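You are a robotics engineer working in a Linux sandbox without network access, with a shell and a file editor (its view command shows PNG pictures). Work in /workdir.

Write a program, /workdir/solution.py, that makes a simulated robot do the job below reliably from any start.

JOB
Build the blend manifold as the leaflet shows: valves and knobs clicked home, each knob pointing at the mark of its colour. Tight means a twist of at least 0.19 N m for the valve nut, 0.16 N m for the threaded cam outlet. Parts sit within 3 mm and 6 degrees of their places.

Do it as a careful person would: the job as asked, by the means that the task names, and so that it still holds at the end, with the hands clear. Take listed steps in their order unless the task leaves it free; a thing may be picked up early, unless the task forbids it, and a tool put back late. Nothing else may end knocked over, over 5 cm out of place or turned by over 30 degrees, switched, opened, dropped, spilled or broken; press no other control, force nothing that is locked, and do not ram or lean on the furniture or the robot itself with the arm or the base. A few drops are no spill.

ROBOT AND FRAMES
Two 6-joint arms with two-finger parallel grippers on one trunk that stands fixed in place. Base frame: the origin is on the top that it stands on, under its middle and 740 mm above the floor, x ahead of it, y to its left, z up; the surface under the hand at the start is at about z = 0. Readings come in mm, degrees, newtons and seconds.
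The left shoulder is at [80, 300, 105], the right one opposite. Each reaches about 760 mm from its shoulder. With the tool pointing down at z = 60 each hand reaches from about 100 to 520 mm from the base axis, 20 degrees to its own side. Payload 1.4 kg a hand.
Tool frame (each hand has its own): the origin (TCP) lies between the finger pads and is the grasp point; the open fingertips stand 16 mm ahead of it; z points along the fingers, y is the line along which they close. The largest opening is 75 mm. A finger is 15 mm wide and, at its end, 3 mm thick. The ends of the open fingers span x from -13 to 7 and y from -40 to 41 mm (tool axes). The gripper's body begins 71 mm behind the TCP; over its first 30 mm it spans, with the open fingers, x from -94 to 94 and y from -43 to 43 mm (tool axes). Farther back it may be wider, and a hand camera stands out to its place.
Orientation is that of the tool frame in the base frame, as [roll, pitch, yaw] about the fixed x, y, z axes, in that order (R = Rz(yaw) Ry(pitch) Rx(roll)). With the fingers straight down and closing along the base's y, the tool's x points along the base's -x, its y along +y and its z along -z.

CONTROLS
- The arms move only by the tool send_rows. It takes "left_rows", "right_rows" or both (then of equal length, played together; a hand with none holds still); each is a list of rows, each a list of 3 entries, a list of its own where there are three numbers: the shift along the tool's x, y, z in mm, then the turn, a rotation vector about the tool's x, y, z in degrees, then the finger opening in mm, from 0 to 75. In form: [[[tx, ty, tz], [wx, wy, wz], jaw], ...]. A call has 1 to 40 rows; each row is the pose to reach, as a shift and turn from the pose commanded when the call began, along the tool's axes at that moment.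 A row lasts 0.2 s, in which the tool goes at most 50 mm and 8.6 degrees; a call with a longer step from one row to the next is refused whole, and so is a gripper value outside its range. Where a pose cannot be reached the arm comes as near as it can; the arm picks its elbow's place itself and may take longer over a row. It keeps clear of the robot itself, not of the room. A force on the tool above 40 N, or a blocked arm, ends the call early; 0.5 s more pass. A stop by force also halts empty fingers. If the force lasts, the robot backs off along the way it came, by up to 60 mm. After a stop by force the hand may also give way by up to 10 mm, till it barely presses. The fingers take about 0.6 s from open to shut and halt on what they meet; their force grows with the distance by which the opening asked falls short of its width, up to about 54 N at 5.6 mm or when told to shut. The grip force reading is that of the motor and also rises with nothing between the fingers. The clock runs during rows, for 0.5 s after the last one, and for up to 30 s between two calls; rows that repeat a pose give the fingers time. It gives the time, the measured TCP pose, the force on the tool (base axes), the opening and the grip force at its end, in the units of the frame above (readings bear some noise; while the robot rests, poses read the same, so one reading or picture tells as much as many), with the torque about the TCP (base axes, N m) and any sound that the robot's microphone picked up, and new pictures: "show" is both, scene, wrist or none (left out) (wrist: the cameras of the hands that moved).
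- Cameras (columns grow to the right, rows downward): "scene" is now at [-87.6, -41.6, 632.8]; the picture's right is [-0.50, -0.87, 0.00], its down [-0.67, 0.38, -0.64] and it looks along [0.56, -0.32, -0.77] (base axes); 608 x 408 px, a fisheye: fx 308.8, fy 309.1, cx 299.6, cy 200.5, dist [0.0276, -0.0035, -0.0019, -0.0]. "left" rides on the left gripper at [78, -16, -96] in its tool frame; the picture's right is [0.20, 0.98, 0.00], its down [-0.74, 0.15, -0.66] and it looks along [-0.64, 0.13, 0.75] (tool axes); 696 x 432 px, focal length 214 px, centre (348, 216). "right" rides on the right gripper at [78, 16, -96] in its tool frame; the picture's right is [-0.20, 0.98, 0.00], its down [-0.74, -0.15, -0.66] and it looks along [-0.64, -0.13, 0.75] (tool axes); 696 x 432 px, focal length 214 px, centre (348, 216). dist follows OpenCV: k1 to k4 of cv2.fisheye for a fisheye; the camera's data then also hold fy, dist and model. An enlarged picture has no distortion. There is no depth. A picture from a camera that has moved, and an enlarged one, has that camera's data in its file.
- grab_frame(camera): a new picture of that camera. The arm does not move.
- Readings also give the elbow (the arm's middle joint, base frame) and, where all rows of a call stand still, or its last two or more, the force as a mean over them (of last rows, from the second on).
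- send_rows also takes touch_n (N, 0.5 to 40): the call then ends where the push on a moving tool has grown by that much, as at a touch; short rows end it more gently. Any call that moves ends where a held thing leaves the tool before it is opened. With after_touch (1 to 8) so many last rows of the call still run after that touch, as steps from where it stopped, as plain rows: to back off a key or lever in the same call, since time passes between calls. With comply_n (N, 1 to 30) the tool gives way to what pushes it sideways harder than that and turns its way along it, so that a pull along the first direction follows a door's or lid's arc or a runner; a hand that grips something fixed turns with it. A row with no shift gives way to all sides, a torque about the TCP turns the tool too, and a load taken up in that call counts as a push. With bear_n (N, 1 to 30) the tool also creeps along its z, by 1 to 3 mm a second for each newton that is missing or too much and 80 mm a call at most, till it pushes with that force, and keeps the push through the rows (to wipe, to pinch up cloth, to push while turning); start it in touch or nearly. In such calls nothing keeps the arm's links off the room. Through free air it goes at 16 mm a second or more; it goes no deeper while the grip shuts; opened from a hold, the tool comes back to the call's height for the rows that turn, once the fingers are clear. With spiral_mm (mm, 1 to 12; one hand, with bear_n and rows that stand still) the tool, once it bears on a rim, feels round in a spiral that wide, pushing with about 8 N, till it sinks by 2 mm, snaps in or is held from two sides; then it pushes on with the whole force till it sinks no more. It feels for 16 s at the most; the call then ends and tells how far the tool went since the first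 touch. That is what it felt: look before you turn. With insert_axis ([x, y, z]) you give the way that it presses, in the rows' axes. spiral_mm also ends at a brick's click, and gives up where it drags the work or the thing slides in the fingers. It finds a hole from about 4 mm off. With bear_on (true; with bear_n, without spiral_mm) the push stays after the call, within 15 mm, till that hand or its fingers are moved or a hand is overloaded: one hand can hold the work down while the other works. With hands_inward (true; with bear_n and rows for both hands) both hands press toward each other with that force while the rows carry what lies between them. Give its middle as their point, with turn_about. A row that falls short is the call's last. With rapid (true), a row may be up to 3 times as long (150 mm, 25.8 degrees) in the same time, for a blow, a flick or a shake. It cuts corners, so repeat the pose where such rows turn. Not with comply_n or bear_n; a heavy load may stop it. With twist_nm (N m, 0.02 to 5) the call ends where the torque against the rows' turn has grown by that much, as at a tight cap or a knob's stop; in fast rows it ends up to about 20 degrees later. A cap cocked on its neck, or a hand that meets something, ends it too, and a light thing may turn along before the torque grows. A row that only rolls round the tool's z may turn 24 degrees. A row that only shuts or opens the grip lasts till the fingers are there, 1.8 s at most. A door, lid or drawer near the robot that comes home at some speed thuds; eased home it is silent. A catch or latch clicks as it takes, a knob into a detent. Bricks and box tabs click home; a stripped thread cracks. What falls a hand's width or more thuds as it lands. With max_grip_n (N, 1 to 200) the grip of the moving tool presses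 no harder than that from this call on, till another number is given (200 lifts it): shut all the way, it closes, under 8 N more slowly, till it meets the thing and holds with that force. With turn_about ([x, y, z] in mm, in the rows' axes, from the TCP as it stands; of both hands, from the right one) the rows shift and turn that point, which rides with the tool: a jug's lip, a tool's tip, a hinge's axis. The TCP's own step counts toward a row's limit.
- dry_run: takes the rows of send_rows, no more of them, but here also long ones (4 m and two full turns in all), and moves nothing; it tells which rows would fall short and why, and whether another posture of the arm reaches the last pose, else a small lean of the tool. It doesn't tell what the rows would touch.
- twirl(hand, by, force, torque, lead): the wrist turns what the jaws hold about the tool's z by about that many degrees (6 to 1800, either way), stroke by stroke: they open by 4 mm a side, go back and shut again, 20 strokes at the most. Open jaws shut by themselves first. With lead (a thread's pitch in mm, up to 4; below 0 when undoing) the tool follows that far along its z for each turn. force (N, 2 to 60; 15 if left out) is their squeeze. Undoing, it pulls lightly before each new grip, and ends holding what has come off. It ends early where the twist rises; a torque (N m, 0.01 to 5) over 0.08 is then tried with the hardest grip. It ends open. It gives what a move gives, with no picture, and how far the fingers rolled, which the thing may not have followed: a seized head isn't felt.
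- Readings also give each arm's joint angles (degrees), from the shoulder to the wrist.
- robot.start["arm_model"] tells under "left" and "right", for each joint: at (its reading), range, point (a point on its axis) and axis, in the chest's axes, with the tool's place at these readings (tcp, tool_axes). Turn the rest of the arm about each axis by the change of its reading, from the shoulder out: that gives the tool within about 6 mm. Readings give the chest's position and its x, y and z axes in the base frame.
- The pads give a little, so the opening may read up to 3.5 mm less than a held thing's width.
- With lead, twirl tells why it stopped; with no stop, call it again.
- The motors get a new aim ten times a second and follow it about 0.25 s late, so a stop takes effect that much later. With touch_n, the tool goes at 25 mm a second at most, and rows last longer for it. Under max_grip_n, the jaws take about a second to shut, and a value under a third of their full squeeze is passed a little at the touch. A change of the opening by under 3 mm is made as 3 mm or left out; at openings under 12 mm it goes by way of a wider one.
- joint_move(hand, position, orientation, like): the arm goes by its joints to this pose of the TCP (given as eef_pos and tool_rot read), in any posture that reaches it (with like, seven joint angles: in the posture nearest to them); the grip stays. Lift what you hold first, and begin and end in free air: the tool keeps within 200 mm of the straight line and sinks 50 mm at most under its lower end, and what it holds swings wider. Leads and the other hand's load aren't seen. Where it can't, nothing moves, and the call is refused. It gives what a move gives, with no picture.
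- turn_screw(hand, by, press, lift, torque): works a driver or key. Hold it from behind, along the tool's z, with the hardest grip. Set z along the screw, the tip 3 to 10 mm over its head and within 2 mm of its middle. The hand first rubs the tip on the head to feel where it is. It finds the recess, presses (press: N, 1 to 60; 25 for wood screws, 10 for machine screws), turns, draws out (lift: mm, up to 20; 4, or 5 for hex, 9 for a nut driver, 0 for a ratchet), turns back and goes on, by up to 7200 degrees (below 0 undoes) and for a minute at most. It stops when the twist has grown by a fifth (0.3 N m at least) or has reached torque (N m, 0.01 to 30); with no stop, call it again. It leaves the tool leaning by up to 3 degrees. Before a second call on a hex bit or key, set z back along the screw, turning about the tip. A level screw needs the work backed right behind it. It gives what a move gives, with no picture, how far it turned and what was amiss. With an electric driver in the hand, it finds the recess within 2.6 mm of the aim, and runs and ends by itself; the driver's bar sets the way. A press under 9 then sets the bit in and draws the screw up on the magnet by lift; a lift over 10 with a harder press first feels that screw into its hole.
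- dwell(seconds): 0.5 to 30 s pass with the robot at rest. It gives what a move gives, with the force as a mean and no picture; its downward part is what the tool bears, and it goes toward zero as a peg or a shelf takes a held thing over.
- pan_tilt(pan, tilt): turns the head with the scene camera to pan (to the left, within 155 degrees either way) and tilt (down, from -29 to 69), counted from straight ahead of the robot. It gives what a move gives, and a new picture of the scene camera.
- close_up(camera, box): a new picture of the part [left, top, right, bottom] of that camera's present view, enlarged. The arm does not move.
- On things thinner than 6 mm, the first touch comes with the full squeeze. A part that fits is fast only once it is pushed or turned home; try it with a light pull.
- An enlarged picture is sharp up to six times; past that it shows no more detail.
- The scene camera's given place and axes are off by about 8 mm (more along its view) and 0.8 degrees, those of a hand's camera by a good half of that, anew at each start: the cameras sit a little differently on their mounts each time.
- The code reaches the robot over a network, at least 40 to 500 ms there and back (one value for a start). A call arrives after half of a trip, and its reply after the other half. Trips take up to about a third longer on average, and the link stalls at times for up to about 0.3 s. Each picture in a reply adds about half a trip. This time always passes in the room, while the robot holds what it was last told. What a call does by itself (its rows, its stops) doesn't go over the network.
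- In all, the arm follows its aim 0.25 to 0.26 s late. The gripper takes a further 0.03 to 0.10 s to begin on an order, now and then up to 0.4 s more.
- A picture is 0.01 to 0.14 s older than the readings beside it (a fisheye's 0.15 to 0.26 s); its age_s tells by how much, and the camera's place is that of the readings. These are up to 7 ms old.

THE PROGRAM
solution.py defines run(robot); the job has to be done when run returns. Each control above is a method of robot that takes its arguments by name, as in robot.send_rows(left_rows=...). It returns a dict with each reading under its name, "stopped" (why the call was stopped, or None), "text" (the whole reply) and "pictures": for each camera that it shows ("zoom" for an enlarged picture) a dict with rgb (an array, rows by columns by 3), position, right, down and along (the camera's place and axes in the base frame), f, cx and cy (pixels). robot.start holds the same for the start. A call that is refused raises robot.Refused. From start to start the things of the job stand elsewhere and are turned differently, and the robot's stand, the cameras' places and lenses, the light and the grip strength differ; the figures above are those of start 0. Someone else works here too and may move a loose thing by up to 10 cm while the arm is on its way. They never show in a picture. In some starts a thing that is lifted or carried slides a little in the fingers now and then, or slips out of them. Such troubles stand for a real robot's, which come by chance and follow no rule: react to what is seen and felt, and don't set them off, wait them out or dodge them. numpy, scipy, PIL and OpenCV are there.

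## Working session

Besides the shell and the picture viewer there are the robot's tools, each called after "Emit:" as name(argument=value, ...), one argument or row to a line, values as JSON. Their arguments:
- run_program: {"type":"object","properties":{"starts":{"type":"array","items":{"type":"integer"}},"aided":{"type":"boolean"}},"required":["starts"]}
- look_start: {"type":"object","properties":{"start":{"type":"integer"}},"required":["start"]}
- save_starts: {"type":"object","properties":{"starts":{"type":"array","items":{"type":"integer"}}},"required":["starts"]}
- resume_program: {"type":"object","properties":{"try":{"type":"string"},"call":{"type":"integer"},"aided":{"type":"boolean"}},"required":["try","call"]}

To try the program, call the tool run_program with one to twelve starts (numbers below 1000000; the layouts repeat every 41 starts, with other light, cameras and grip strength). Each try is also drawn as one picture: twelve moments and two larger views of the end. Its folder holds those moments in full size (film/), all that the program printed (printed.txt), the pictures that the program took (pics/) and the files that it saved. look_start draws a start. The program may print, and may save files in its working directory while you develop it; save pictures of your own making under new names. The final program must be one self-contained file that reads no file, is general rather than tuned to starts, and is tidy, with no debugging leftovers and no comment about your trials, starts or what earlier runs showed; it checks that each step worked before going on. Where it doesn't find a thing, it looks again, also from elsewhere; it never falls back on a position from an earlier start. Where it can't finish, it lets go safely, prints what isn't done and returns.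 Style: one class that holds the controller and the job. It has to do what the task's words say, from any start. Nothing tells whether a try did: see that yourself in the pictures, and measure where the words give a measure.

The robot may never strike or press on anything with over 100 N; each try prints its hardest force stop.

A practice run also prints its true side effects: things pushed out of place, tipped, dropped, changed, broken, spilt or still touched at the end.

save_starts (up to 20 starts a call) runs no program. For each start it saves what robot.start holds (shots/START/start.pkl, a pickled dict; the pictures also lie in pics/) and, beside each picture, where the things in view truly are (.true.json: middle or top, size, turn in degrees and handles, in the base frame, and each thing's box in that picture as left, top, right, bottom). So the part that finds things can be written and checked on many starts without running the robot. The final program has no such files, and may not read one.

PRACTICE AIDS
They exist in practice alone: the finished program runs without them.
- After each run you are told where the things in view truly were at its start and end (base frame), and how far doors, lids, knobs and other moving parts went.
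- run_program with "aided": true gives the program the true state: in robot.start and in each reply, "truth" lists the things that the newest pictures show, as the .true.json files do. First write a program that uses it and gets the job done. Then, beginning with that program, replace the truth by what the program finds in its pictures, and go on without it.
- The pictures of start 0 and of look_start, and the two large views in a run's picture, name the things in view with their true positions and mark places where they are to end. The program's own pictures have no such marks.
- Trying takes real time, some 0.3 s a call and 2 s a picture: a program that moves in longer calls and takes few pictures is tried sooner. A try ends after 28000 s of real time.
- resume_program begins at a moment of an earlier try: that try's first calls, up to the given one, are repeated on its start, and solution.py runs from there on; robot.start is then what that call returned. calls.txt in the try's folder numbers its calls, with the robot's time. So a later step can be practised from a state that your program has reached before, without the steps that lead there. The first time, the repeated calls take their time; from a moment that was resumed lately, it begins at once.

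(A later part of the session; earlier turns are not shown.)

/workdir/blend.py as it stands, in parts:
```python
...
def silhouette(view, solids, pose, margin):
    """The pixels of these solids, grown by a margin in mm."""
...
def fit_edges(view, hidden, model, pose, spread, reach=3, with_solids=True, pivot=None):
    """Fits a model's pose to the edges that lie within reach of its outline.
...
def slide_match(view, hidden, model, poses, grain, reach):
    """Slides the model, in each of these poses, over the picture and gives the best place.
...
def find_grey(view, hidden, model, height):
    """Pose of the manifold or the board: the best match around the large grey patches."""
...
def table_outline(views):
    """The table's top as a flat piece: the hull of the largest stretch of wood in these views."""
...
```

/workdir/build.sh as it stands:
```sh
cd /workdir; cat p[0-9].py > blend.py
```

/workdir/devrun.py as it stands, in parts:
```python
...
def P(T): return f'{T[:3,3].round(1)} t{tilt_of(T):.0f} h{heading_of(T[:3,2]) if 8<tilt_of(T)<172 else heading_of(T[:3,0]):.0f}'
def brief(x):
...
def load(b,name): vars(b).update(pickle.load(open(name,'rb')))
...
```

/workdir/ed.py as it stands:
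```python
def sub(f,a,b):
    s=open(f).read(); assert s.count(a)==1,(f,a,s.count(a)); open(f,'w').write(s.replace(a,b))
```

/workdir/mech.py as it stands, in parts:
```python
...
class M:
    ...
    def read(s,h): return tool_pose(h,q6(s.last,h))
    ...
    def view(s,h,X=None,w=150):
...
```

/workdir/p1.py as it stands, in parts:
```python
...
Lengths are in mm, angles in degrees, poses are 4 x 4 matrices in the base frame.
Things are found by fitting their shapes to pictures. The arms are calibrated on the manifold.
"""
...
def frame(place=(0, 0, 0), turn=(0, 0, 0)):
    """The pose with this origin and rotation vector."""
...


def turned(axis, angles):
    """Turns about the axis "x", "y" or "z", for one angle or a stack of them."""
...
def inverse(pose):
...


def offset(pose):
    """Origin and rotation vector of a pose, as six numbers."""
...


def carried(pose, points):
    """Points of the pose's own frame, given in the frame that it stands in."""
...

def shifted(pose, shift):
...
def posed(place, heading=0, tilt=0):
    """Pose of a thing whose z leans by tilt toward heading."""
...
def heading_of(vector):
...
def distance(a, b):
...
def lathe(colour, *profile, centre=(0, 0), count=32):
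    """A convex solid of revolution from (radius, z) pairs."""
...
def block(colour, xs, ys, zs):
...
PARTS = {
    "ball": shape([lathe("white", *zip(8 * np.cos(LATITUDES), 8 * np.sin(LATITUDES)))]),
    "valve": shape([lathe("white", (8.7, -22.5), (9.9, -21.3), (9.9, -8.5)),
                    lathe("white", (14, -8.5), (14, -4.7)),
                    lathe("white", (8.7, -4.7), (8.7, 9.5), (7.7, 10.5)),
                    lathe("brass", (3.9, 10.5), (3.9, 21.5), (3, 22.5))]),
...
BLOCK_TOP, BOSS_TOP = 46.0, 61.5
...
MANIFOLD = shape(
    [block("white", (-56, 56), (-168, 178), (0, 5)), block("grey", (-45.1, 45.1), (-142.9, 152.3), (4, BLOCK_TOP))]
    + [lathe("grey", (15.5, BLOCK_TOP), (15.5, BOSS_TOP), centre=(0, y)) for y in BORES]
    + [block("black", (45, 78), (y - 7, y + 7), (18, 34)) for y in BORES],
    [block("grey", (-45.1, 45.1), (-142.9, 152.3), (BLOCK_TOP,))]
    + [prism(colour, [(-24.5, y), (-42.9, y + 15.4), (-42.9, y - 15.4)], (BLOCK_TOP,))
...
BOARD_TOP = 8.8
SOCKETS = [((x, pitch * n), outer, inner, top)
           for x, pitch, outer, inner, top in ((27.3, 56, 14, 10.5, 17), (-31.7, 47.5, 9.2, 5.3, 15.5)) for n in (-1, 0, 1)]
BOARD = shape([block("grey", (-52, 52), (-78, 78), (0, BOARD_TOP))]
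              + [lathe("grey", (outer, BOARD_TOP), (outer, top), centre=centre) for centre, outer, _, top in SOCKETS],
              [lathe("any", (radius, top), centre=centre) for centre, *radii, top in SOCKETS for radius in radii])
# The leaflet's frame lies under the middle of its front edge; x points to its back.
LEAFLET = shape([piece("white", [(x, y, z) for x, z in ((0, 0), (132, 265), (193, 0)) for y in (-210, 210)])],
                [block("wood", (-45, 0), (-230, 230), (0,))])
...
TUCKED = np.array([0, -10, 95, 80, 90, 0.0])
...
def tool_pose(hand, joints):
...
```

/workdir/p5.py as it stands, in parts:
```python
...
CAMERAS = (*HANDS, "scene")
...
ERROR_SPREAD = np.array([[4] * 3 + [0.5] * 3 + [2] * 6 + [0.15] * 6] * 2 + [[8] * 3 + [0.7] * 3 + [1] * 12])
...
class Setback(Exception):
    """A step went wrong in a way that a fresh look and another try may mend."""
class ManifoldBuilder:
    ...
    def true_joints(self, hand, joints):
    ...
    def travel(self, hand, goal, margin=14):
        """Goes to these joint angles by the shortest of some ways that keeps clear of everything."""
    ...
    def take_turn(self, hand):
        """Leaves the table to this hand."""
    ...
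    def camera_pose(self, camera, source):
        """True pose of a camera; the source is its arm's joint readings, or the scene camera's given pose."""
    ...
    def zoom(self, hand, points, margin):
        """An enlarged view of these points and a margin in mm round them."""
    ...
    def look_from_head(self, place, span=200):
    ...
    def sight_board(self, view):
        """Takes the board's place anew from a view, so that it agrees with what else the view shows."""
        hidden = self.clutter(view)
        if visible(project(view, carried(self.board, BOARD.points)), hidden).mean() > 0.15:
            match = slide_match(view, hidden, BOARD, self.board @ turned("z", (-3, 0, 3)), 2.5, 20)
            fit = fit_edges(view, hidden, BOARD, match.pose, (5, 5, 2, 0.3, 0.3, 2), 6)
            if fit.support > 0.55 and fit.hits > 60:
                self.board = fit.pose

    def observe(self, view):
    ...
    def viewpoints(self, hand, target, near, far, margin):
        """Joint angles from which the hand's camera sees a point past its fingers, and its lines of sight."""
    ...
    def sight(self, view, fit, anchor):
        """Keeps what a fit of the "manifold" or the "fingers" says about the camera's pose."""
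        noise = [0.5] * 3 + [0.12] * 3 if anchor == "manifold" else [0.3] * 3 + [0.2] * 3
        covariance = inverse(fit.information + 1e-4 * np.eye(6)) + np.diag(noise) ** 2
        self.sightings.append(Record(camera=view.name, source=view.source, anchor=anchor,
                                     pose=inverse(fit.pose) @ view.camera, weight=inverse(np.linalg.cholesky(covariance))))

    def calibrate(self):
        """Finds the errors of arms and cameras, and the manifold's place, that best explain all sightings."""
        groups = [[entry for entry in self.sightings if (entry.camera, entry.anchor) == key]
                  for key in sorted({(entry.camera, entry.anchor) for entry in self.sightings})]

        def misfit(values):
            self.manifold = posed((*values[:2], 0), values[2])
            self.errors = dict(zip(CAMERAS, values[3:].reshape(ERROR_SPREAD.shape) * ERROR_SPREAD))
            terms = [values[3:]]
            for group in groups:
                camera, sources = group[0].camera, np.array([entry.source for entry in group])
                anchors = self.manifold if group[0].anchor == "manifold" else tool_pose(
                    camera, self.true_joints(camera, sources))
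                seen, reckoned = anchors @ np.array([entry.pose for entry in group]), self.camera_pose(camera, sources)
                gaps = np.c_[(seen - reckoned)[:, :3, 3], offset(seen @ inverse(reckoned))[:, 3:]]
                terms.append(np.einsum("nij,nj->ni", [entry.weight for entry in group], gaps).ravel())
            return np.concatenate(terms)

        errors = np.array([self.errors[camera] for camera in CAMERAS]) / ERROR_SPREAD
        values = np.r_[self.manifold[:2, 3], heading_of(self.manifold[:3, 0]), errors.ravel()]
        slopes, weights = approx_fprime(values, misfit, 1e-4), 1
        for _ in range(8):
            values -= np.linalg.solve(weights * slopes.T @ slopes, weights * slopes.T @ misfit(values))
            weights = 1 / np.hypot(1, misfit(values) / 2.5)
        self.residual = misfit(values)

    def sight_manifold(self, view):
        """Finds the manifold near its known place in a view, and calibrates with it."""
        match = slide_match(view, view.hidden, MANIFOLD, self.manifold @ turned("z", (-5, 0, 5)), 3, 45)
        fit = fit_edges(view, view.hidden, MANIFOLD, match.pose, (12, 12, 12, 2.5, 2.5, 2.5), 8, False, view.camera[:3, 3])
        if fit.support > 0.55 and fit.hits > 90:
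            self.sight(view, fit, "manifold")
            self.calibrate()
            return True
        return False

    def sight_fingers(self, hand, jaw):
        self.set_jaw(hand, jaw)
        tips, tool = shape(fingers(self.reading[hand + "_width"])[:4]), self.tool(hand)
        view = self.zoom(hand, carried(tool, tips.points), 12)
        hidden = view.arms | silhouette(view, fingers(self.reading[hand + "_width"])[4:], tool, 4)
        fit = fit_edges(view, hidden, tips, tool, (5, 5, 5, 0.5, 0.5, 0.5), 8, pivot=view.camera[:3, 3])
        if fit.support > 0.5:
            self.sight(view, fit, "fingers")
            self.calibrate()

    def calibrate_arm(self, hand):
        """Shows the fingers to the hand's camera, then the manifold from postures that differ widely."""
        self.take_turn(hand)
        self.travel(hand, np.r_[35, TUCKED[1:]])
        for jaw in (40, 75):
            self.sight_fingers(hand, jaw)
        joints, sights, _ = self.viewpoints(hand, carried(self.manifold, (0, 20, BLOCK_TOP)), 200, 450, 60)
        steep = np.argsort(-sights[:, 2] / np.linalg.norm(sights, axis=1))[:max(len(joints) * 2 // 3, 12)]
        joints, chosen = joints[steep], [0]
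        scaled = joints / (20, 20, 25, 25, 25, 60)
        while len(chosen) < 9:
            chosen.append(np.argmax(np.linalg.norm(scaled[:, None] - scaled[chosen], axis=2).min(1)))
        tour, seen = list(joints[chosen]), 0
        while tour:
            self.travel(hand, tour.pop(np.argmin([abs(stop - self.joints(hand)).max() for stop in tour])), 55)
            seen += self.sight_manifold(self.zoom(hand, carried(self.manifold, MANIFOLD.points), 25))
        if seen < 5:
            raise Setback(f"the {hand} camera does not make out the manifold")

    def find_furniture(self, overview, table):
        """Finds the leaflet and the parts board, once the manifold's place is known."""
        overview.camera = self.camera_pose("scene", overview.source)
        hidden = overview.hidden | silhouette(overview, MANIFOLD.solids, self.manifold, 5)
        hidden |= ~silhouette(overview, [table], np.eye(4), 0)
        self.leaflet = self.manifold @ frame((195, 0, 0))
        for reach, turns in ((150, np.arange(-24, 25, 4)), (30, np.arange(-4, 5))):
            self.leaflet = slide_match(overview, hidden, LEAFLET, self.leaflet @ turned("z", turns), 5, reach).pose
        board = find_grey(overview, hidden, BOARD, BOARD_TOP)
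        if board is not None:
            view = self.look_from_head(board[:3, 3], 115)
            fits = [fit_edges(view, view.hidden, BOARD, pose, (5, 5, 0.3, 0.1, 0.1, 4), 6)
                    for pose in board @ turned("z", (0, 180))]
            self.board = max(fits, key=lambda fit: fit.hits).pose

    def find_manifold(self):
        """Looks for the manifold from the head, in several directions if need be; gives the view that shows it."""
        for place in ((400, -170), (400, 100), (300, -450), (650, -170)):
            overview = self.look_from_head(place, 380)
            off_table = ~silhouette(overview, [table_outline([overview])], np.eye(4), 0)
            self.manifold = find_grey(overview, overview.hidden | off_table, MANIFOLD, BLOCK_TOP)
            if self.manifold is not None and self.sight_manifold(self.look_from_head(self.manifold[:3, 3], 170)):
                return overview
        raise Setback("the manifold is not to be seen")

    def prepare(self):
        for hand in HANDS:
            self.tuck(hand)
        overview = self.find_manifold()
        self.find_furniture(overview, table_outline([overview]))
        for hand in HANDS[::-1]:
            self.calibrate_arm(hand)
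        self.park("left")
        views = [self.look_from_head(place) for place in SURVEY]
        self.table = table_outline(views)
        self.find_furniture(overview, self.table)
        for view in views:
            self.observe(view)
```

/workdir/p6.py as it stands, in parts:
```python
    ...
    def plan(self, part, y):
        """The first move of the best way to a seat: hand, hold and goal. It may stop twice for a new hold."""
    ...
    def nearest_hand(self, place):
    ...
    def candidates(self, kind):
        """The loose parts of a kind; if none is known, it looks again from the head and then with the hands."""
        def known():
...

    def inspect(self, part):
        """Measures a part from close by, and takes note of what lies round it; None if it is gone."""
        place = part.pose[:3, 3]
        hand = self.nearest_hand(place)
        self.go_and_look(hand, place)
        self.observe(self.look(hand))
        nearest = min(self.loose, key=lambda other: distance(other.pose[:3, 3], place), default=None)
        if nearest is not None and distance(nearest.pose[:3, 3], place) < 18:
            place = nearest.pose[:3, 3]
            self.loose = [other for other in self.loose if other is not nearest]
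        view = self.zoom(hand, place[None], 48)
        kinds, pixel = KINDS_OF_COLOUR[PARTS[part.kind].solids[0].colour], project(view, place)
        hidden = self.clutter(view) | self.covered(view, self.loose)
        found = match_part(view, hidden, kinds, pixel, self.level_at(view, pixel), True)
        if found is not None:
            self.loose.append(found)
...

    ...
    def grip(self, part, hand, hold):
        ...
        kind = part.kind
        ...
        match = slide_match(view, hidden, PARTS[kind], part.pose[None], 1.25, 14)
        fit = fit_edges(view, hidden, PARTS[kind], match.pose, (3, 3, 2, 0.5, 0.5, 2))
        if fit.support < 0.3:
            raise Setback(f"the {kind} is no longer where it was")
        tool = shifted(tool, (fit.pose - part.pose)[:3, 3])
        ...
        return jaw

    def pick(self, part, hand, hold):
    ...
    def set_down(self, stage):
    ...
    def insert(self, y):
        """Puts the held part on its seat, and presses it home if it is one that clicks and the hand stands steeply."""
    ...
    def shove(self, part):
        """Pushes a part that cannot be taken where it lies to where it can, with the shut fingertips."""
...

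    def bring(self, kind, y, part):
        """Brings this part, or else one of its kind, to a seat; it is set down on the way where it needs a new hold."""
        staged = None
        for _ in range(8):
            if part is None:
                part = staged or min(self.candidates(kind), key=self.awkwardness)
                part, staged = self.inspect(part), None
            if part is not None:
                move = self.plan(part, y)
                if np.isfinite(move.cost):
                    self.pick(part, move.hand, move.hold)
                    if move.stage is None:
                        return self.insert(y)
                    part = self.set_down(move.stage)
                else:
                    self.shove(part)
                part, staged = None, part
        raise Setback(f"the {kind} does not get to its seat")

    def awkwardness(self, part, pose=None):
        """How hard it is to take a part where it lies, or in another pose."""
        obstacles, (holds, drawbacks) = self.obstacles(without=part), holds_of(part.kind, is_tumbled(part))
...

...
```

```bash
cd /workdir && python - <<'E'
from ed import sub
sub('p1.py','((27.3, 56, 14, 10.5, 17), (-31.7, 47.5, 9.2, 5.3, 15.5))','((28.2, 56, 13.7, 10.6, 17), (-29.9, 48, 8.7, 5.4, 14.2))')
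sub('p1.py','''              [lathe("any", (radius, top), centre=centre) for centre, *radii, top in SOCKETS for radius in radii])
''','''              [block("grey", (-51.6, 51.6), (-77.5, 77.5), (BOARD_TOP,))]
              + [lathe("any", (radius, top), centre=centre) for centre, *radii, top in SOCKETS for radius in radii])
ANCHORS = {"manifold": MANIFOLD, "board": BOARD}
''')
sub('p1.py','The arms are calibrated on the manifold.','The arms are calibrated on the manifold and the board.')
sub('p5.py','''        """Keeps what a fit of the "manifold" or the "fingers" says about the camera's pose."""
        noise = [0.5] * 3 + [0.12] * 3 if anchor == "manifold" else [0.3] * 3 + [0.2] * 3
''','''        """Keeps what a fit of one of the anchors or of the "fingers" says about the camera's pose."""
        noise = [0.5] * 3 + [0.12] * 3 if anchor in ANCHORS else [0.3] * 3 + [0.2] * 3
''')
s=open('p5.py').read()
a=s.index('    def calibrate(self):'); b=s.index('    def sight_fingers')
s=s[:a]+'''    def calibrate(self):
        """Finds the errors of arms and cameras, and the anchors' places, that best explain all sightings."""
        groups = [[entry for entry in self.sightings if (entry.camera, entry.anchor) == key]
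                  for key in sorted({(entry.camera, entry.anchor) for entry in self.sightings})]
        anchors = sorted(set(ANCHORS) & {entry.anchor for entry in self.sightings})

        def misfit(values):
            errors, places = np.split(values, [ERROR_SPREAD.size])
            self.errors = dict(zip(CAMERAS, errors.reshape(ERROR_SPREAD.shape) * ERROR_SPREAD))
            for anchor, (x, y, heading) in zip(anchors, places.reshape(-1, 3)):
                setattr(self, anchor, posed((x, y, 0), heading))
            terms = [errors]
            for group in groups:
                camera, anchor, sources = group[0].camera, group[0].anchor, np.array([entry.source for entry in group])
                pose = getattr(self, anchor) if anchor in anchors else tool_pose(camera, self.true_joints(camera, sources))
                seen, reckoned = pose @ np.array([entry.pose for entry in group]), self.camera_pose(camera, sources)
                gaps = np.c_[(seen - reckoned)[:, :3, 3], offset(seen @ inverse(reckoned))[:, 3:]]
                terms.append(np.einsum("nij,nj->ni", [entry.weight for entry in group], gaps).ravel())
            return np.concatenate(terms)

        values = np.r_[np.ravel([self.errors[camera] for camera in CAMERAS] / ERROR_SPREAD),
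                       np.ravel([offset(getattr(self, anchor))[[0, 1, 5]] for anchor in anchors])]
        slopes, weights = approx_fprime(values, misfit, 1e-4), 1
        for _ in range(8):
            values -= np.linalg.solve(weights * slopes.T @ slopes, weights * slopes.T @ misfit(values))
            weights = 1 / np.hypot(1, misfit(values) / 2.5)
        self.residual = misfit(values)

    def sight_anchor(self, view, anchor):
        """Finds an anchor near its known place in a view, and calibrates with it."""
        model, eye = ANCHORS[anchor], view.camera[:3, 3]
        match = slide_match(view, view.hidden, model, getattr(self, anchor) @ turned("z", (-5, 0, 5)), 3, 45)
        fit = fit_edges(view, view.hidden, model, match.pose, (12, 12, 12, 2.5, 2.5, 2.5), 8, False, eye)
        is_found = fit.support > 0.55 and fit.hits > 90
        if is_found:
            self.sight(view, fit, anchor)
            self.calibrate()
        return is_found

'''+s[b:]
a=s.index('    def calibrate_arm'); b=s.index('    def find_furniture')
s=s[:a]+'''    def tour(self, hand, anchor, stops):
        """Shows an anchor to a hand's camera from postures that differ widely; tells how often it was found."""
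        points = carried(getattr(self, anchor), ANCHORS[anchor].prints[0].points)
        size = distance(points[0], points[-1])
        joints, sights, _ = self.viewpoints(hand, points.mean(0), 100 + size / 3, 150 + size, 60)
        steep = np.argsort(-sights[:, 2] / np.linalg.norm(sights, axis=1))[:max(len(joints) * 2 // 3, 12)]
        joints, chosen = joints[steep], [0]
        scaled = joints / (20, 20, 25, 25, 25, 60)
        while len(chosen) < stops:
            chosen.append(np.argmax(np.linalg.norm(scaled[:, None] - scaled[chosen], axis=2).min(1)))
        postures, seen = list(joints[chosen]), 0
        while postures:
            self.travel(hand, postures.pop(np.argmin([abs(posture - self.joints(hand)).max() for posture in postures])), 55)
            seen += self.sight_anchor(self.zoom(hand, points, 35), anchor)
        return seen

    def calibrate_arm(self, hand):
        """Shows the fingers to the hand's camera, then the manifold and the board."""
        self.take_turn(hand)
        self.travel(hand, np.r_[35, TUCKED[1:]])
        for jaw in (40, 75):
            self.sight_fingers(hand, jaw)
        if self.tour(hand, "manifold", 8) < 4:
            raise Setback(f"the {hand} camera does not make out the manifold")
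        if self.board is not None:
            self.tour(hand, "board", 5)

'''+s[b:]
s=s.replace('self.sight_manifold(self.look_from_head(self.manifold[:3, 3], 170))','self.sight_anchor(self.look_from_head(self.manifold[:3, 3], 170), "manifold")')
open('p5.py','w').write(s)
sub('p5.py','''            self.board = max(fits, key=lambda fit: fit.hits).pose
''','''            self.board = max(fits, key=lambda fit: fit.hits).pose
            self.sight_anchor(view, "board")
''')
sub('p5.py','''    def find_furniture(self, overview, table):
        """Finds the leaflet and the parts board, once the manifold's place is known."""
        overview.camera = self.camera_pose("scene", overview.source)
        hidden = overview.hidden | silhouette(overview, MANIFOLD.solids, self.manifold, 5)
        hidden |= ~silhouette(overview, [table], np.eye(4), 0)
        self.leaflet = self.manifold @ frame((195, 0, 0))
        for reach, turns in ((150, np.arange(-24, 25, 4)), (30, np.arange(-4, 5))):
            self.leaflet = slide_match(overview, hidden, LEAFLET, self.leaflet @ turned("z", turns), 5, reach).pose
        board = find_grey(overview, hidden, BOARD, BOARD_TOP)
''','''    def beside_manifold(self, view):
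        """Brings a scene view up to date with the calibration; gives the mask of all but the table round the manifold."""
        view.camera = self.camera_pose("scene", view.source)
        off_table = ~silhouette(view, [self.table], np.eye(4), 0)
        return view.hidden | off_table | silhouette(view, MANIFOLD.solids, self.manifold, 5)

    def find_leaflet(self, overview):
        hidden = self.beside_manifold(overview)
        self.leaflet = self.manifold @ frame((195, 0, 0))
        for reach, turns in ((150, np.arange(-24, 25, 4)), (30, np.arange(-4, 5))):
            self.leaflet = slide_match(overview, hidden, LEAFLET, self.leaflet @ turned("z", turns), 5, reach).pose

    def find_board(self, overview):
        board = find_grey(overview, self.beside_manifold(overview), BOARD, BOARD_TOP)
''')
sub('p5.py','''            off_table = ~silhouette(overview, [table_outline([overview])], np.eye(4), 0)
''','''            self.table = table_outline([overview])
            off_table = ~silhouette(overview, [self.table], np.eye(4), 0)
''')
sub('p5.py','''        self.find_furniture(overview, table_outline([overview]))
''','''        self.find_leaflet(overview)
        self.find_board(overview)
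''')
sub('p5.py','''        self.find_furniture(overview, self.table)
''','''        self.find_leaflet(overview)
''')
sub('p5.py','''            fit = fit_edges(view, hidden, BOARD, match.pose, (5, 5, 2, 0.3, 0.3, 2), 6)
            if fit.support > 0.55 and fit.hits > 60:
                self.board = fit.pose
''','''            fit = fit_edges(view, hidden, BOARD, match.pose, (5, 5, 2, 1, 1, 2), 6, False)
            if fit.support > 0.5 and fit.hits > 60:
                self.board = posed(fit.pose[:3, 3] * (1, 1, 0), heading_of(fit.pose[:3, 0]))
''')
# last look: least shift that explains the picture; same hand inspects and grips
sub('p6.py','''        fit = fit_edges(view, hidden, PARTS[kind], match.pose, (3, 3, 2, 0.5, 0.5, 2))
        if fit.support < 0.3:
''','''        sight, shift = (match.pose - view.camera)[:3, 3], (match.pose - part.pose)[:3, 3]
        shift -= sight * (shift @ sight) / (sight @ sight) * (1 - sight[2] ** 2 / (sight @ sight)) ** 2
        fit = fit_edges(view, hidden, PARTS[kind], shifted(part.pose, shift), (2, 2, 2, 0.5, 0.5, 2))
        if fit.support < 0.4 or distance(fit.pose[:3, 3], part.pose[:3, 3]) > 10:
''')
sub('p6.py','''    def inspect(self, part):
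        """Measures a part from close by, and takes note of what lies round it; None if it is gone."""
        place = part.pose[:3, 3]
        hand = self.nearest_hand(place)
''','''    def inspect(self, part, hand):
        """Measures a part from close by, and takes note of what lies round it; None if it is gone."""
        place = part.pose[:3, 3]
''')
s=open('p6.py').read()
a=s.index('    def bring('); b=s.index('    def awkwardness')
s=s[:a]+'''    def bring(self, kind, y, part):
        """Brings this part, or else one of its kind, to a seat; it is set down on the way where it needs a new hold."""
        is_measured = part is not None
        for _ in range(12):
            part = part or min(self.candidates(kind), key=self.awkwardness)
            move = self.plan(part, y)
            hand = move.hand if np.isfinite(move.cost) else self.nearest_hand(part.pose[:3, 3])
            if not is_measured or hand != self.hand and part.pose[2, 3] < BOSS_TOP:
                part, is_measured = self.inspect(part, hand), True
                is_measured = part is not None
            elif not np.isfinite(move.cost):
                self.shove(part)
                is_measured = False
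            else:
                self.pick(part, hand, move.hold)
                if move.stage is None:
                    return self.insert(y)
                part, is_measured = self.set_down(move.stage), False
        raise Setback(f"the {kind} does not get to its seat")

'''+s[b:]
s=s.replace('''                part, is_measured = self.inspect(part, hand), True
''','''                part = self.inspect(part, hand)
''')
open('p6.py','w').write(s)
E
sh build.sh; python -c "import blend"; cp stub_job.txt solution.py; cat > t30.py <<'E'
from devrun import *
b=ManifoldBuilder.__new__(ManifoldBuilder); load(b,'runs/032_start0/state_3_216.pkl')
for p in b.loose[:10]:
    t=time.time(); m=b.plan(p,37.5); print(p.kind,P(p.pose),brief(m),round(time.time()-t,1))
E
python t30.py
```

```text
valve [414.1 137.5  11.5] t92 h-174 {hand=right hold=[-4.   0.  16.3] t130 h-0 stage=None cost=8.94} 0.3
valve [305.1 204.8  13.7] t89 h148 {hand=left hold=[-4.   0.  14.3] t130 h-0 stage=None cost=8.94} 1.6
valve [304.8  78.1  19.6] t90 h-60 {hand=right hold=[-4.9  0.  13.8] t120 h-0 stage=None cost=9.39} 1.7
outlet [392.3 207.5  14.1] t98 h8 {hand=left hold=[11.8  0.   8.9] t80 h-180 stage=[110. 100.  14.] t96 h-90 cost=14.67} 1.5
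nut [ 246.3 -504.4    9.9] t0 h0 {hand=right hold=[ 0.1  0.  11.3] t170 h-180 stage=None cost=0.98} 0.3
blue [ 282.7 -706.7    9.5] t0 h-19 {hand=right hold=[ 0.1  0.  11.3] t170 h-180 stage=None cost=2.76} 0.2
yellow [ 193.6 -424.5    9.8] t0 h-31 {hand=right hold=[-0.1  0.  11.3] t170 h-0 stage=None cost=3.12} 0.1
green [ 343.6 -530.9    9.7] t0 h71 {hand=right hold=[ 0.1  0.  11.3] t170 h-180 stage=None cost=0.58} 0.1
nut [ 341.9 -436.1   10. ] t0 h0 {hand=right hold=[ 0.1  0.  11.3] t170 h-180 stage=None cost=0.98} 0.2
nut [ 426.8 -327.4    9.8] t0 h0 {hand=right hold=[-0.1  0.  11.3] t170 h-0 stage=None cost=1.22} 0.2
```

Emit:
run_program(
  starts=[0,5],
)

```text
start 0: the program ran to its end; ended at 1337 s after 685 calls; force stops 0; side effects: none; picture: runs/037_start0/film.png
truly, at the start (base frame, mm): check ball middle [476.0, 63.0, 8.0], turned -139.0 degrees; metering valve middle [304.0, 201.0, 14.0], turned 130.0 degrees; valve nut middle [337.0, -437.0, 9.0], turned 37.0 degrees; blue knob middle [281.0, -708.0, 10.0], turned 76.0 degrees; metering valve middle [411.0, 132.0, 14.0], turned -174.0 degrees; valve nut middle [423.0, -329.0, 9.0], turned 15.0 degrees; yellow knob middle [194.0, -427.0, 10.0], turned 56.0 degrees; metering valve middle [301.0, 74.0, 23.0], turned -61.0 degrees; valve nut middle [242.0, -505.0, 9.0], turned -99.0 degrees; green knob middle [340.0, -527.0, 10.0], turned 165.0 degrees; threaded cam outlet middle [391.0, 203.0, 14.0], turned 97.0 degrees; manifold parts board middle [253.0, 111.0, 9.0], turned -95.0 degrees; leaflet middle [581.0, -203.0, 133.0], turned -90.0 degrees
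truly, at the end (base frame, mm): metering valve middle [300.0, -167.0, 70.0], turned 142.0 degrees; valve nut middle [337.0, -437.0, 9.0], turned 37.0 degrees; metering valve middle [300.0, -242.0, 70.0], turned 154.0 degrees; valve nut middle [300.0, -167.0, 60.0], turned 141.0 degrees; yellow knob middle [194.0, -427.0, 10.0], turned 56.0 degrees; metering valve middle [300.0, -92.0, 70.0], turned 145.0 degrees; valve nut middle [300.0, -92.0, 60.0], turned 92.0 degrees; green knob middle [340.0, -527.0, 10.0], turned 165.0 degrees; threaded cam outlet middle [391.0, 203.0, 14.0], turned 97.0 degrees; leaflet middle [581.0, -203.0, 133.0], turned -90.0 degrees

start 5: the program ran to its end; ended at 1499 s after 676 calls; force stops 0; side effects: none; picture: runs/037_start5/film.png
truly, at the start (base frame, mm): check ball middle [464.0, 44.0, 8.0], turned -35.0 degrees; check ball middle [490.0, 54.0, 8.0], turned 176.0 degrees; metering valve middle [313.0, 262.0, 12.0], turned 12.0 degrees; valve nut middle [173.0, -412.0, 9.0], turned -55.0 degrees; blue knob middle [563.0, -583.0, 10.0], turned 119.0 degrees; metering valve middle [414.0, 3.0, 12.0], turned -147.0 degrees; valve nut middle [210.0, -331.0, 9.0], turned 45.0 degrees; yellow knob middle [472.0, -412.0, 10.0], turned 15.0 degrees; metering valve middle [248.0, -40.0, 14.0], turned -53.0 degrees; valve nut middle [322.0, -536.0, 9.0], turned 54.0 degrees; green knob middle [397.0, -472.0, 10.0], turned -9.0 degrees; threaded cam outlet middle [485.0, 102.0, 14.0], turned 49.0 degrees; manifold parts board middle [294.0, 81.0, 9.0], turned -100.0 degrees
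truly, at the end (base frame, mm): metering valve middle [350.0, -217.0, 70.0], turned -11.0 degrees; valve nut middle [350.0, -142.0, 60.0], turned 95.0 degrees; blue knob middle [563.0, -583.0, 10.0], turned 119.0 degrees; metering valve middle [350.0, -292.0, 70.0], turned -115.0 degrees; valve nut middle [210.0, -331.0, 9.0], turned 45.0 degrees; yellow knob middle [472.0, -412.0, 10.0], turned 15.0 degrees; metering valve middle [350.0, -142.0, 70.0], turned 161.0 degrees; valve nut middle [350.0, -217.0, 60.0], turned -165.0 degrees; green knob middle [397.0, -472.0, 10.0], turned -9.0 degrees; threaded cam outlet middle [485.0, 102.0, 14.0], turned 49.0 degrees; manifold parts board middle [294.0, 81.0, 9.0], turned -100.0 degrees
```

```bash
cd /workdir && cat > S.py <<'E'
import sys,glob,re
for d in sorted(glob.glob(f'runs/{sys.argv[1]}*'),key=lambda d:int(d.split('start')[1])):
    out=[]; L=open(d+'/log.txt').read().split('\n')
    for i,l in enumerate(L):
        w=l.split()
        if len(w)<2: continue
        if w[1]=='===' and w[2]=='STEP': out.append(f'|{w[3]}@{w[0]}')
        elif w[1]=='===': out.append(' '.join(w[2:5])+'@'+w[0]+(' '+[x for x in L[i:] if re.match(r'\S*(Error|Setback)',x)][-1][:90] if w[2]=='FAILED' else ''))
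        elif w[1]=='Setback:': out.append(f'\n      [{w[0]} {" ".join(w[2:])[:60]}]')
        elif w[1] in('shove','set_down','press_from_above','put_away'): out.append(w[1][:5])
    print(d[5:],' '.join(out))
E
python S.py 037; grep -h -A3 'man \[' runs/037_start0/log.txt | tail -4 | cut -c1-200;  grep sight_anchor runs/037_start0/log.txt | grep fit | cut -c1-140 | sed 's/  */ /g'
```

```text
037_start0 |0@93 |1@116 |2@137 |3@160 press |4@198 press 
      [231 the valve is no longer where it was.] |5@255 press |6@293 
      [378 the nut is not screwed home.] 
      [400 send_rows was refused: row 1 steps farther than a row can; n] |7@422 
      [428 the nut is no longer where it was.] 
      [456 the nut is no longer where it was.] |8@601 
      [623 the nut is no longer where it was.] 
      [650 the nut is no longer where it was.] 
      [683 the nut is no longer where it was.] FAILED Traceback (most@685 blend.Setback: a step has failed again and again
037_start5 |0@95 |1@123 |2@145 |3@167 set_d 
      [200 the fingers did not shut on the valve.] set_d press |4@278 
      [286 the fingers did not shut on the valve.] |5@335 set_d press |6@402 |7@495 
      [500 the nut is no longer where it was.] |8@599 
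      [637 the nut is no longer where it was.] 
      [664 the nut is no longer where it was.] 
      [674 the nut is no longer where it was.] FAILED Traceback (most@676 blend.Setback: a step has failed again and again
  76       man [ 301.9 -201.     0. ] t0 h1 
        left [ 4.16  2.25 -2.15  0.64 -0.1   0.06 -0.63  0.33 -1.04  1.53  0.83  0.22  0.   -0.04  0.09  0.08  0.15  0.  ] 
        right [ 3.12 -3.75 -0.68 -0.41  0.69 -0.01  0.49 -0.04 -1.47 -0.14  0.19  1.95  0.   -0.03  0.18  0.28  0.15  0.  ] 
        scene [ 0.78 -5.38 -2.56 -0.18 -0.57  0.32  0.    0.    0.    0.    0.    0.    0.    0.    0.    0.    0.    0.  ]
 6 fit 0006_1_man sight_anchor s0.92 n 411 [ 297.4 -206.7 -4.1] t1 h0 d [ 0.9 -3.6 -4.1] [-0.5 0.3 0.4]
 8 fit 0008_4_other sight_anchor s0.94 n 586 [251.8 114.2 0.2] t1 h-5 d [-0.1 -0. 0.1] [ 0.1 -0.6 0. ]
 16 fit 0016_7_man sight_anchor s0.89 n 399 [ 298. -204.5 -4.3] t1 h2 d [ 2. 3.5 -4.3] [-0.2 1.3 1.5]
 18 fit 0018_8_man sight_anchor s0.93 n 336 [ 303.2 -203.2 1.4] t0 h0 d [-2.4 1.6 1.4] [ 0.2 0.1 -0.1]
 20 fit 0020_9_man sight_anchor s0.79 n 230 [ 301.9 -202.5 -0.6] t0 h1 d [-1.4 -1.1 -0.6] [-0. 0.1 0.2]
 22 fit 0022_10_man sight_anchor s0.89 n 324 [ 299.7 -200.6 -2.1] t0 h0 d [-1.6 -0.8 -2.1] [-0.2 0.4 0. ]
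 25 fit 0025_11_man sight_anchor s0.78 n 244 [ 302.3 -197.8 0.3] t0 h1 d [1. 1.4 0.3] [0.3 0.2 0.3]
 27 fit 0027_12_man sight_anchor s0.85 n 366 [ 302.8 -197.1 1.5] t1 h0 d [-0.7 0. 1.5] [ 0.8 -0.2 0. ]
 29 fit 0029_13_man sight_anchor s0.74 n 270 [ 301.7 -199.7 -0.2] t0 h0 d [-0.3 0.2 -0.2] [ 0. -0.2 -0.1]
 31 fit 0031_14_man sight_anchor s0.78 n 222 [ 300.1 -199.7 -0.7] t1 h1 d [ 0.8 1.7 -0.7] [-0.1 0.8 0.2]
 33 fit 0033_15_other sight_anchor s0.81 n 500 [252.4 118.5 6.9] t2 h-5 d [ 6.8 -3. 6.9] [ 1.5 -0.2 -0.2]
 35 fit 0035_16_other sight_anchor s0.96 n 582 [250.3 117.1 3.6] t1 h-5 d [1.5 1.4 3.6] [ 0.7 -0.2 -0.4]
 37 fit 0037_17_other sight_anchor s0.49 n 304 [243.3 111.7 9.3] t0 h-4 d [-8.4 -6.4 9.3] [ 0.3 0.1 -0.3]
 39 fit 0039_18_other sight_anchor s0.97 n 593 [249.8 117.1 0.5] t0 h-4 d [-0.2 -2.1 0.5] [ 0.3 0. -0. ]
 41 fit 0041_19_other sight_anchor s0.95 n 593 [249. 117.2 1.6] t1 h-4 d [ 0.9 -1.1 1.6] [ 0.7 0.2 -0. ]
 52 fit 0052_22_man sight_anchor s0.83 n 228 [ 295.7 -215.2 7.7] t2 h-1 d [-6.9 9.8 7.7] [-1.7 0.6 -1.6]
 54 fit 0054_23_man sight_anchor s0.88 n 193 [ 294.4 -200.2 -3.9] t0 h1 d [ 2.3 -8.1 -3.9] [0.3 0.4 0.2]
 56 fit 0056_24_man sight_anchor s0.66 n 134 [ 300.2 -205.7 -0.7] t1 h0 d [ 1. -3. -0.7] [-0.6 -0.4 -0.5]
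 58 fit 0058_25_man sight_anchor s0.86 n 338 [ 301.6 -202.6 3.3] t0 h0 d [-1.2 1.7 3.3] [-0.4 -0.1 -0.4]
 60 fit 0060_26_man sight_anchor s0.61 n 167 [ 301.3 -202.5 -4.4] t0 h0 d [-1.6 -7.6 -4.4] [-0.1 -0.2 -0. ]
 62 fit 0062_27_man sight_anchor s0.94 n 249 [ 301.6 -201. 1.1] t1 h0 d [-2.8 -0.8 1.1] [0.4 0.5 0.1]
 64 fit 0064_28_man sight_anchor s0.88 n 341 [ 304.2 -201.4 0.1] t0 h0 d [-2.6 0.7 0.1] [ 0.1 -0. 0.2]
 66 fit 0066_29_man sight_anchor s0.83 n 326 [ 302.5 -203.6 1.4] t0 h0 d [-2.7 0.9 1.4] [-0.2 0.1 0.1]
 68 fit 0068_30_other sight_anchor s0.94 n 548 [252. 116.9 -2. ] t1 h-5 d [-1.9 4.3 -2. ] [0.9 0.1 0. ]
 70 fit 0070_31_other sight_anchor s0.96 n 563 [247.4 116. -3. ] t1 h-5 d [-1.8 0.5 -3. ] [ 0.4 0.4 -0.4]
 72 fit 0072_32_other sight_anchor s0.98 n 609 [251.7 113.3 -1.9] t0 h-5 d [-0.6 -0.5 -1.9] [-0. -0.2 -0.3]
 74 fit 0074_33_other sight_anchor s0.90 n 488 [251.7 113.8 -0. ] t0 h-5 d [-0.3 -0.1 -0. ] [ 0.1 0.2 -0.4]
 76 fit 0076_34_other sight_anchor s0.96 n 546 [251.2 110.9 2.8] t0 h-5 d [0.8 1. 2.8] [-0.1 -0.1 -0.1]
```

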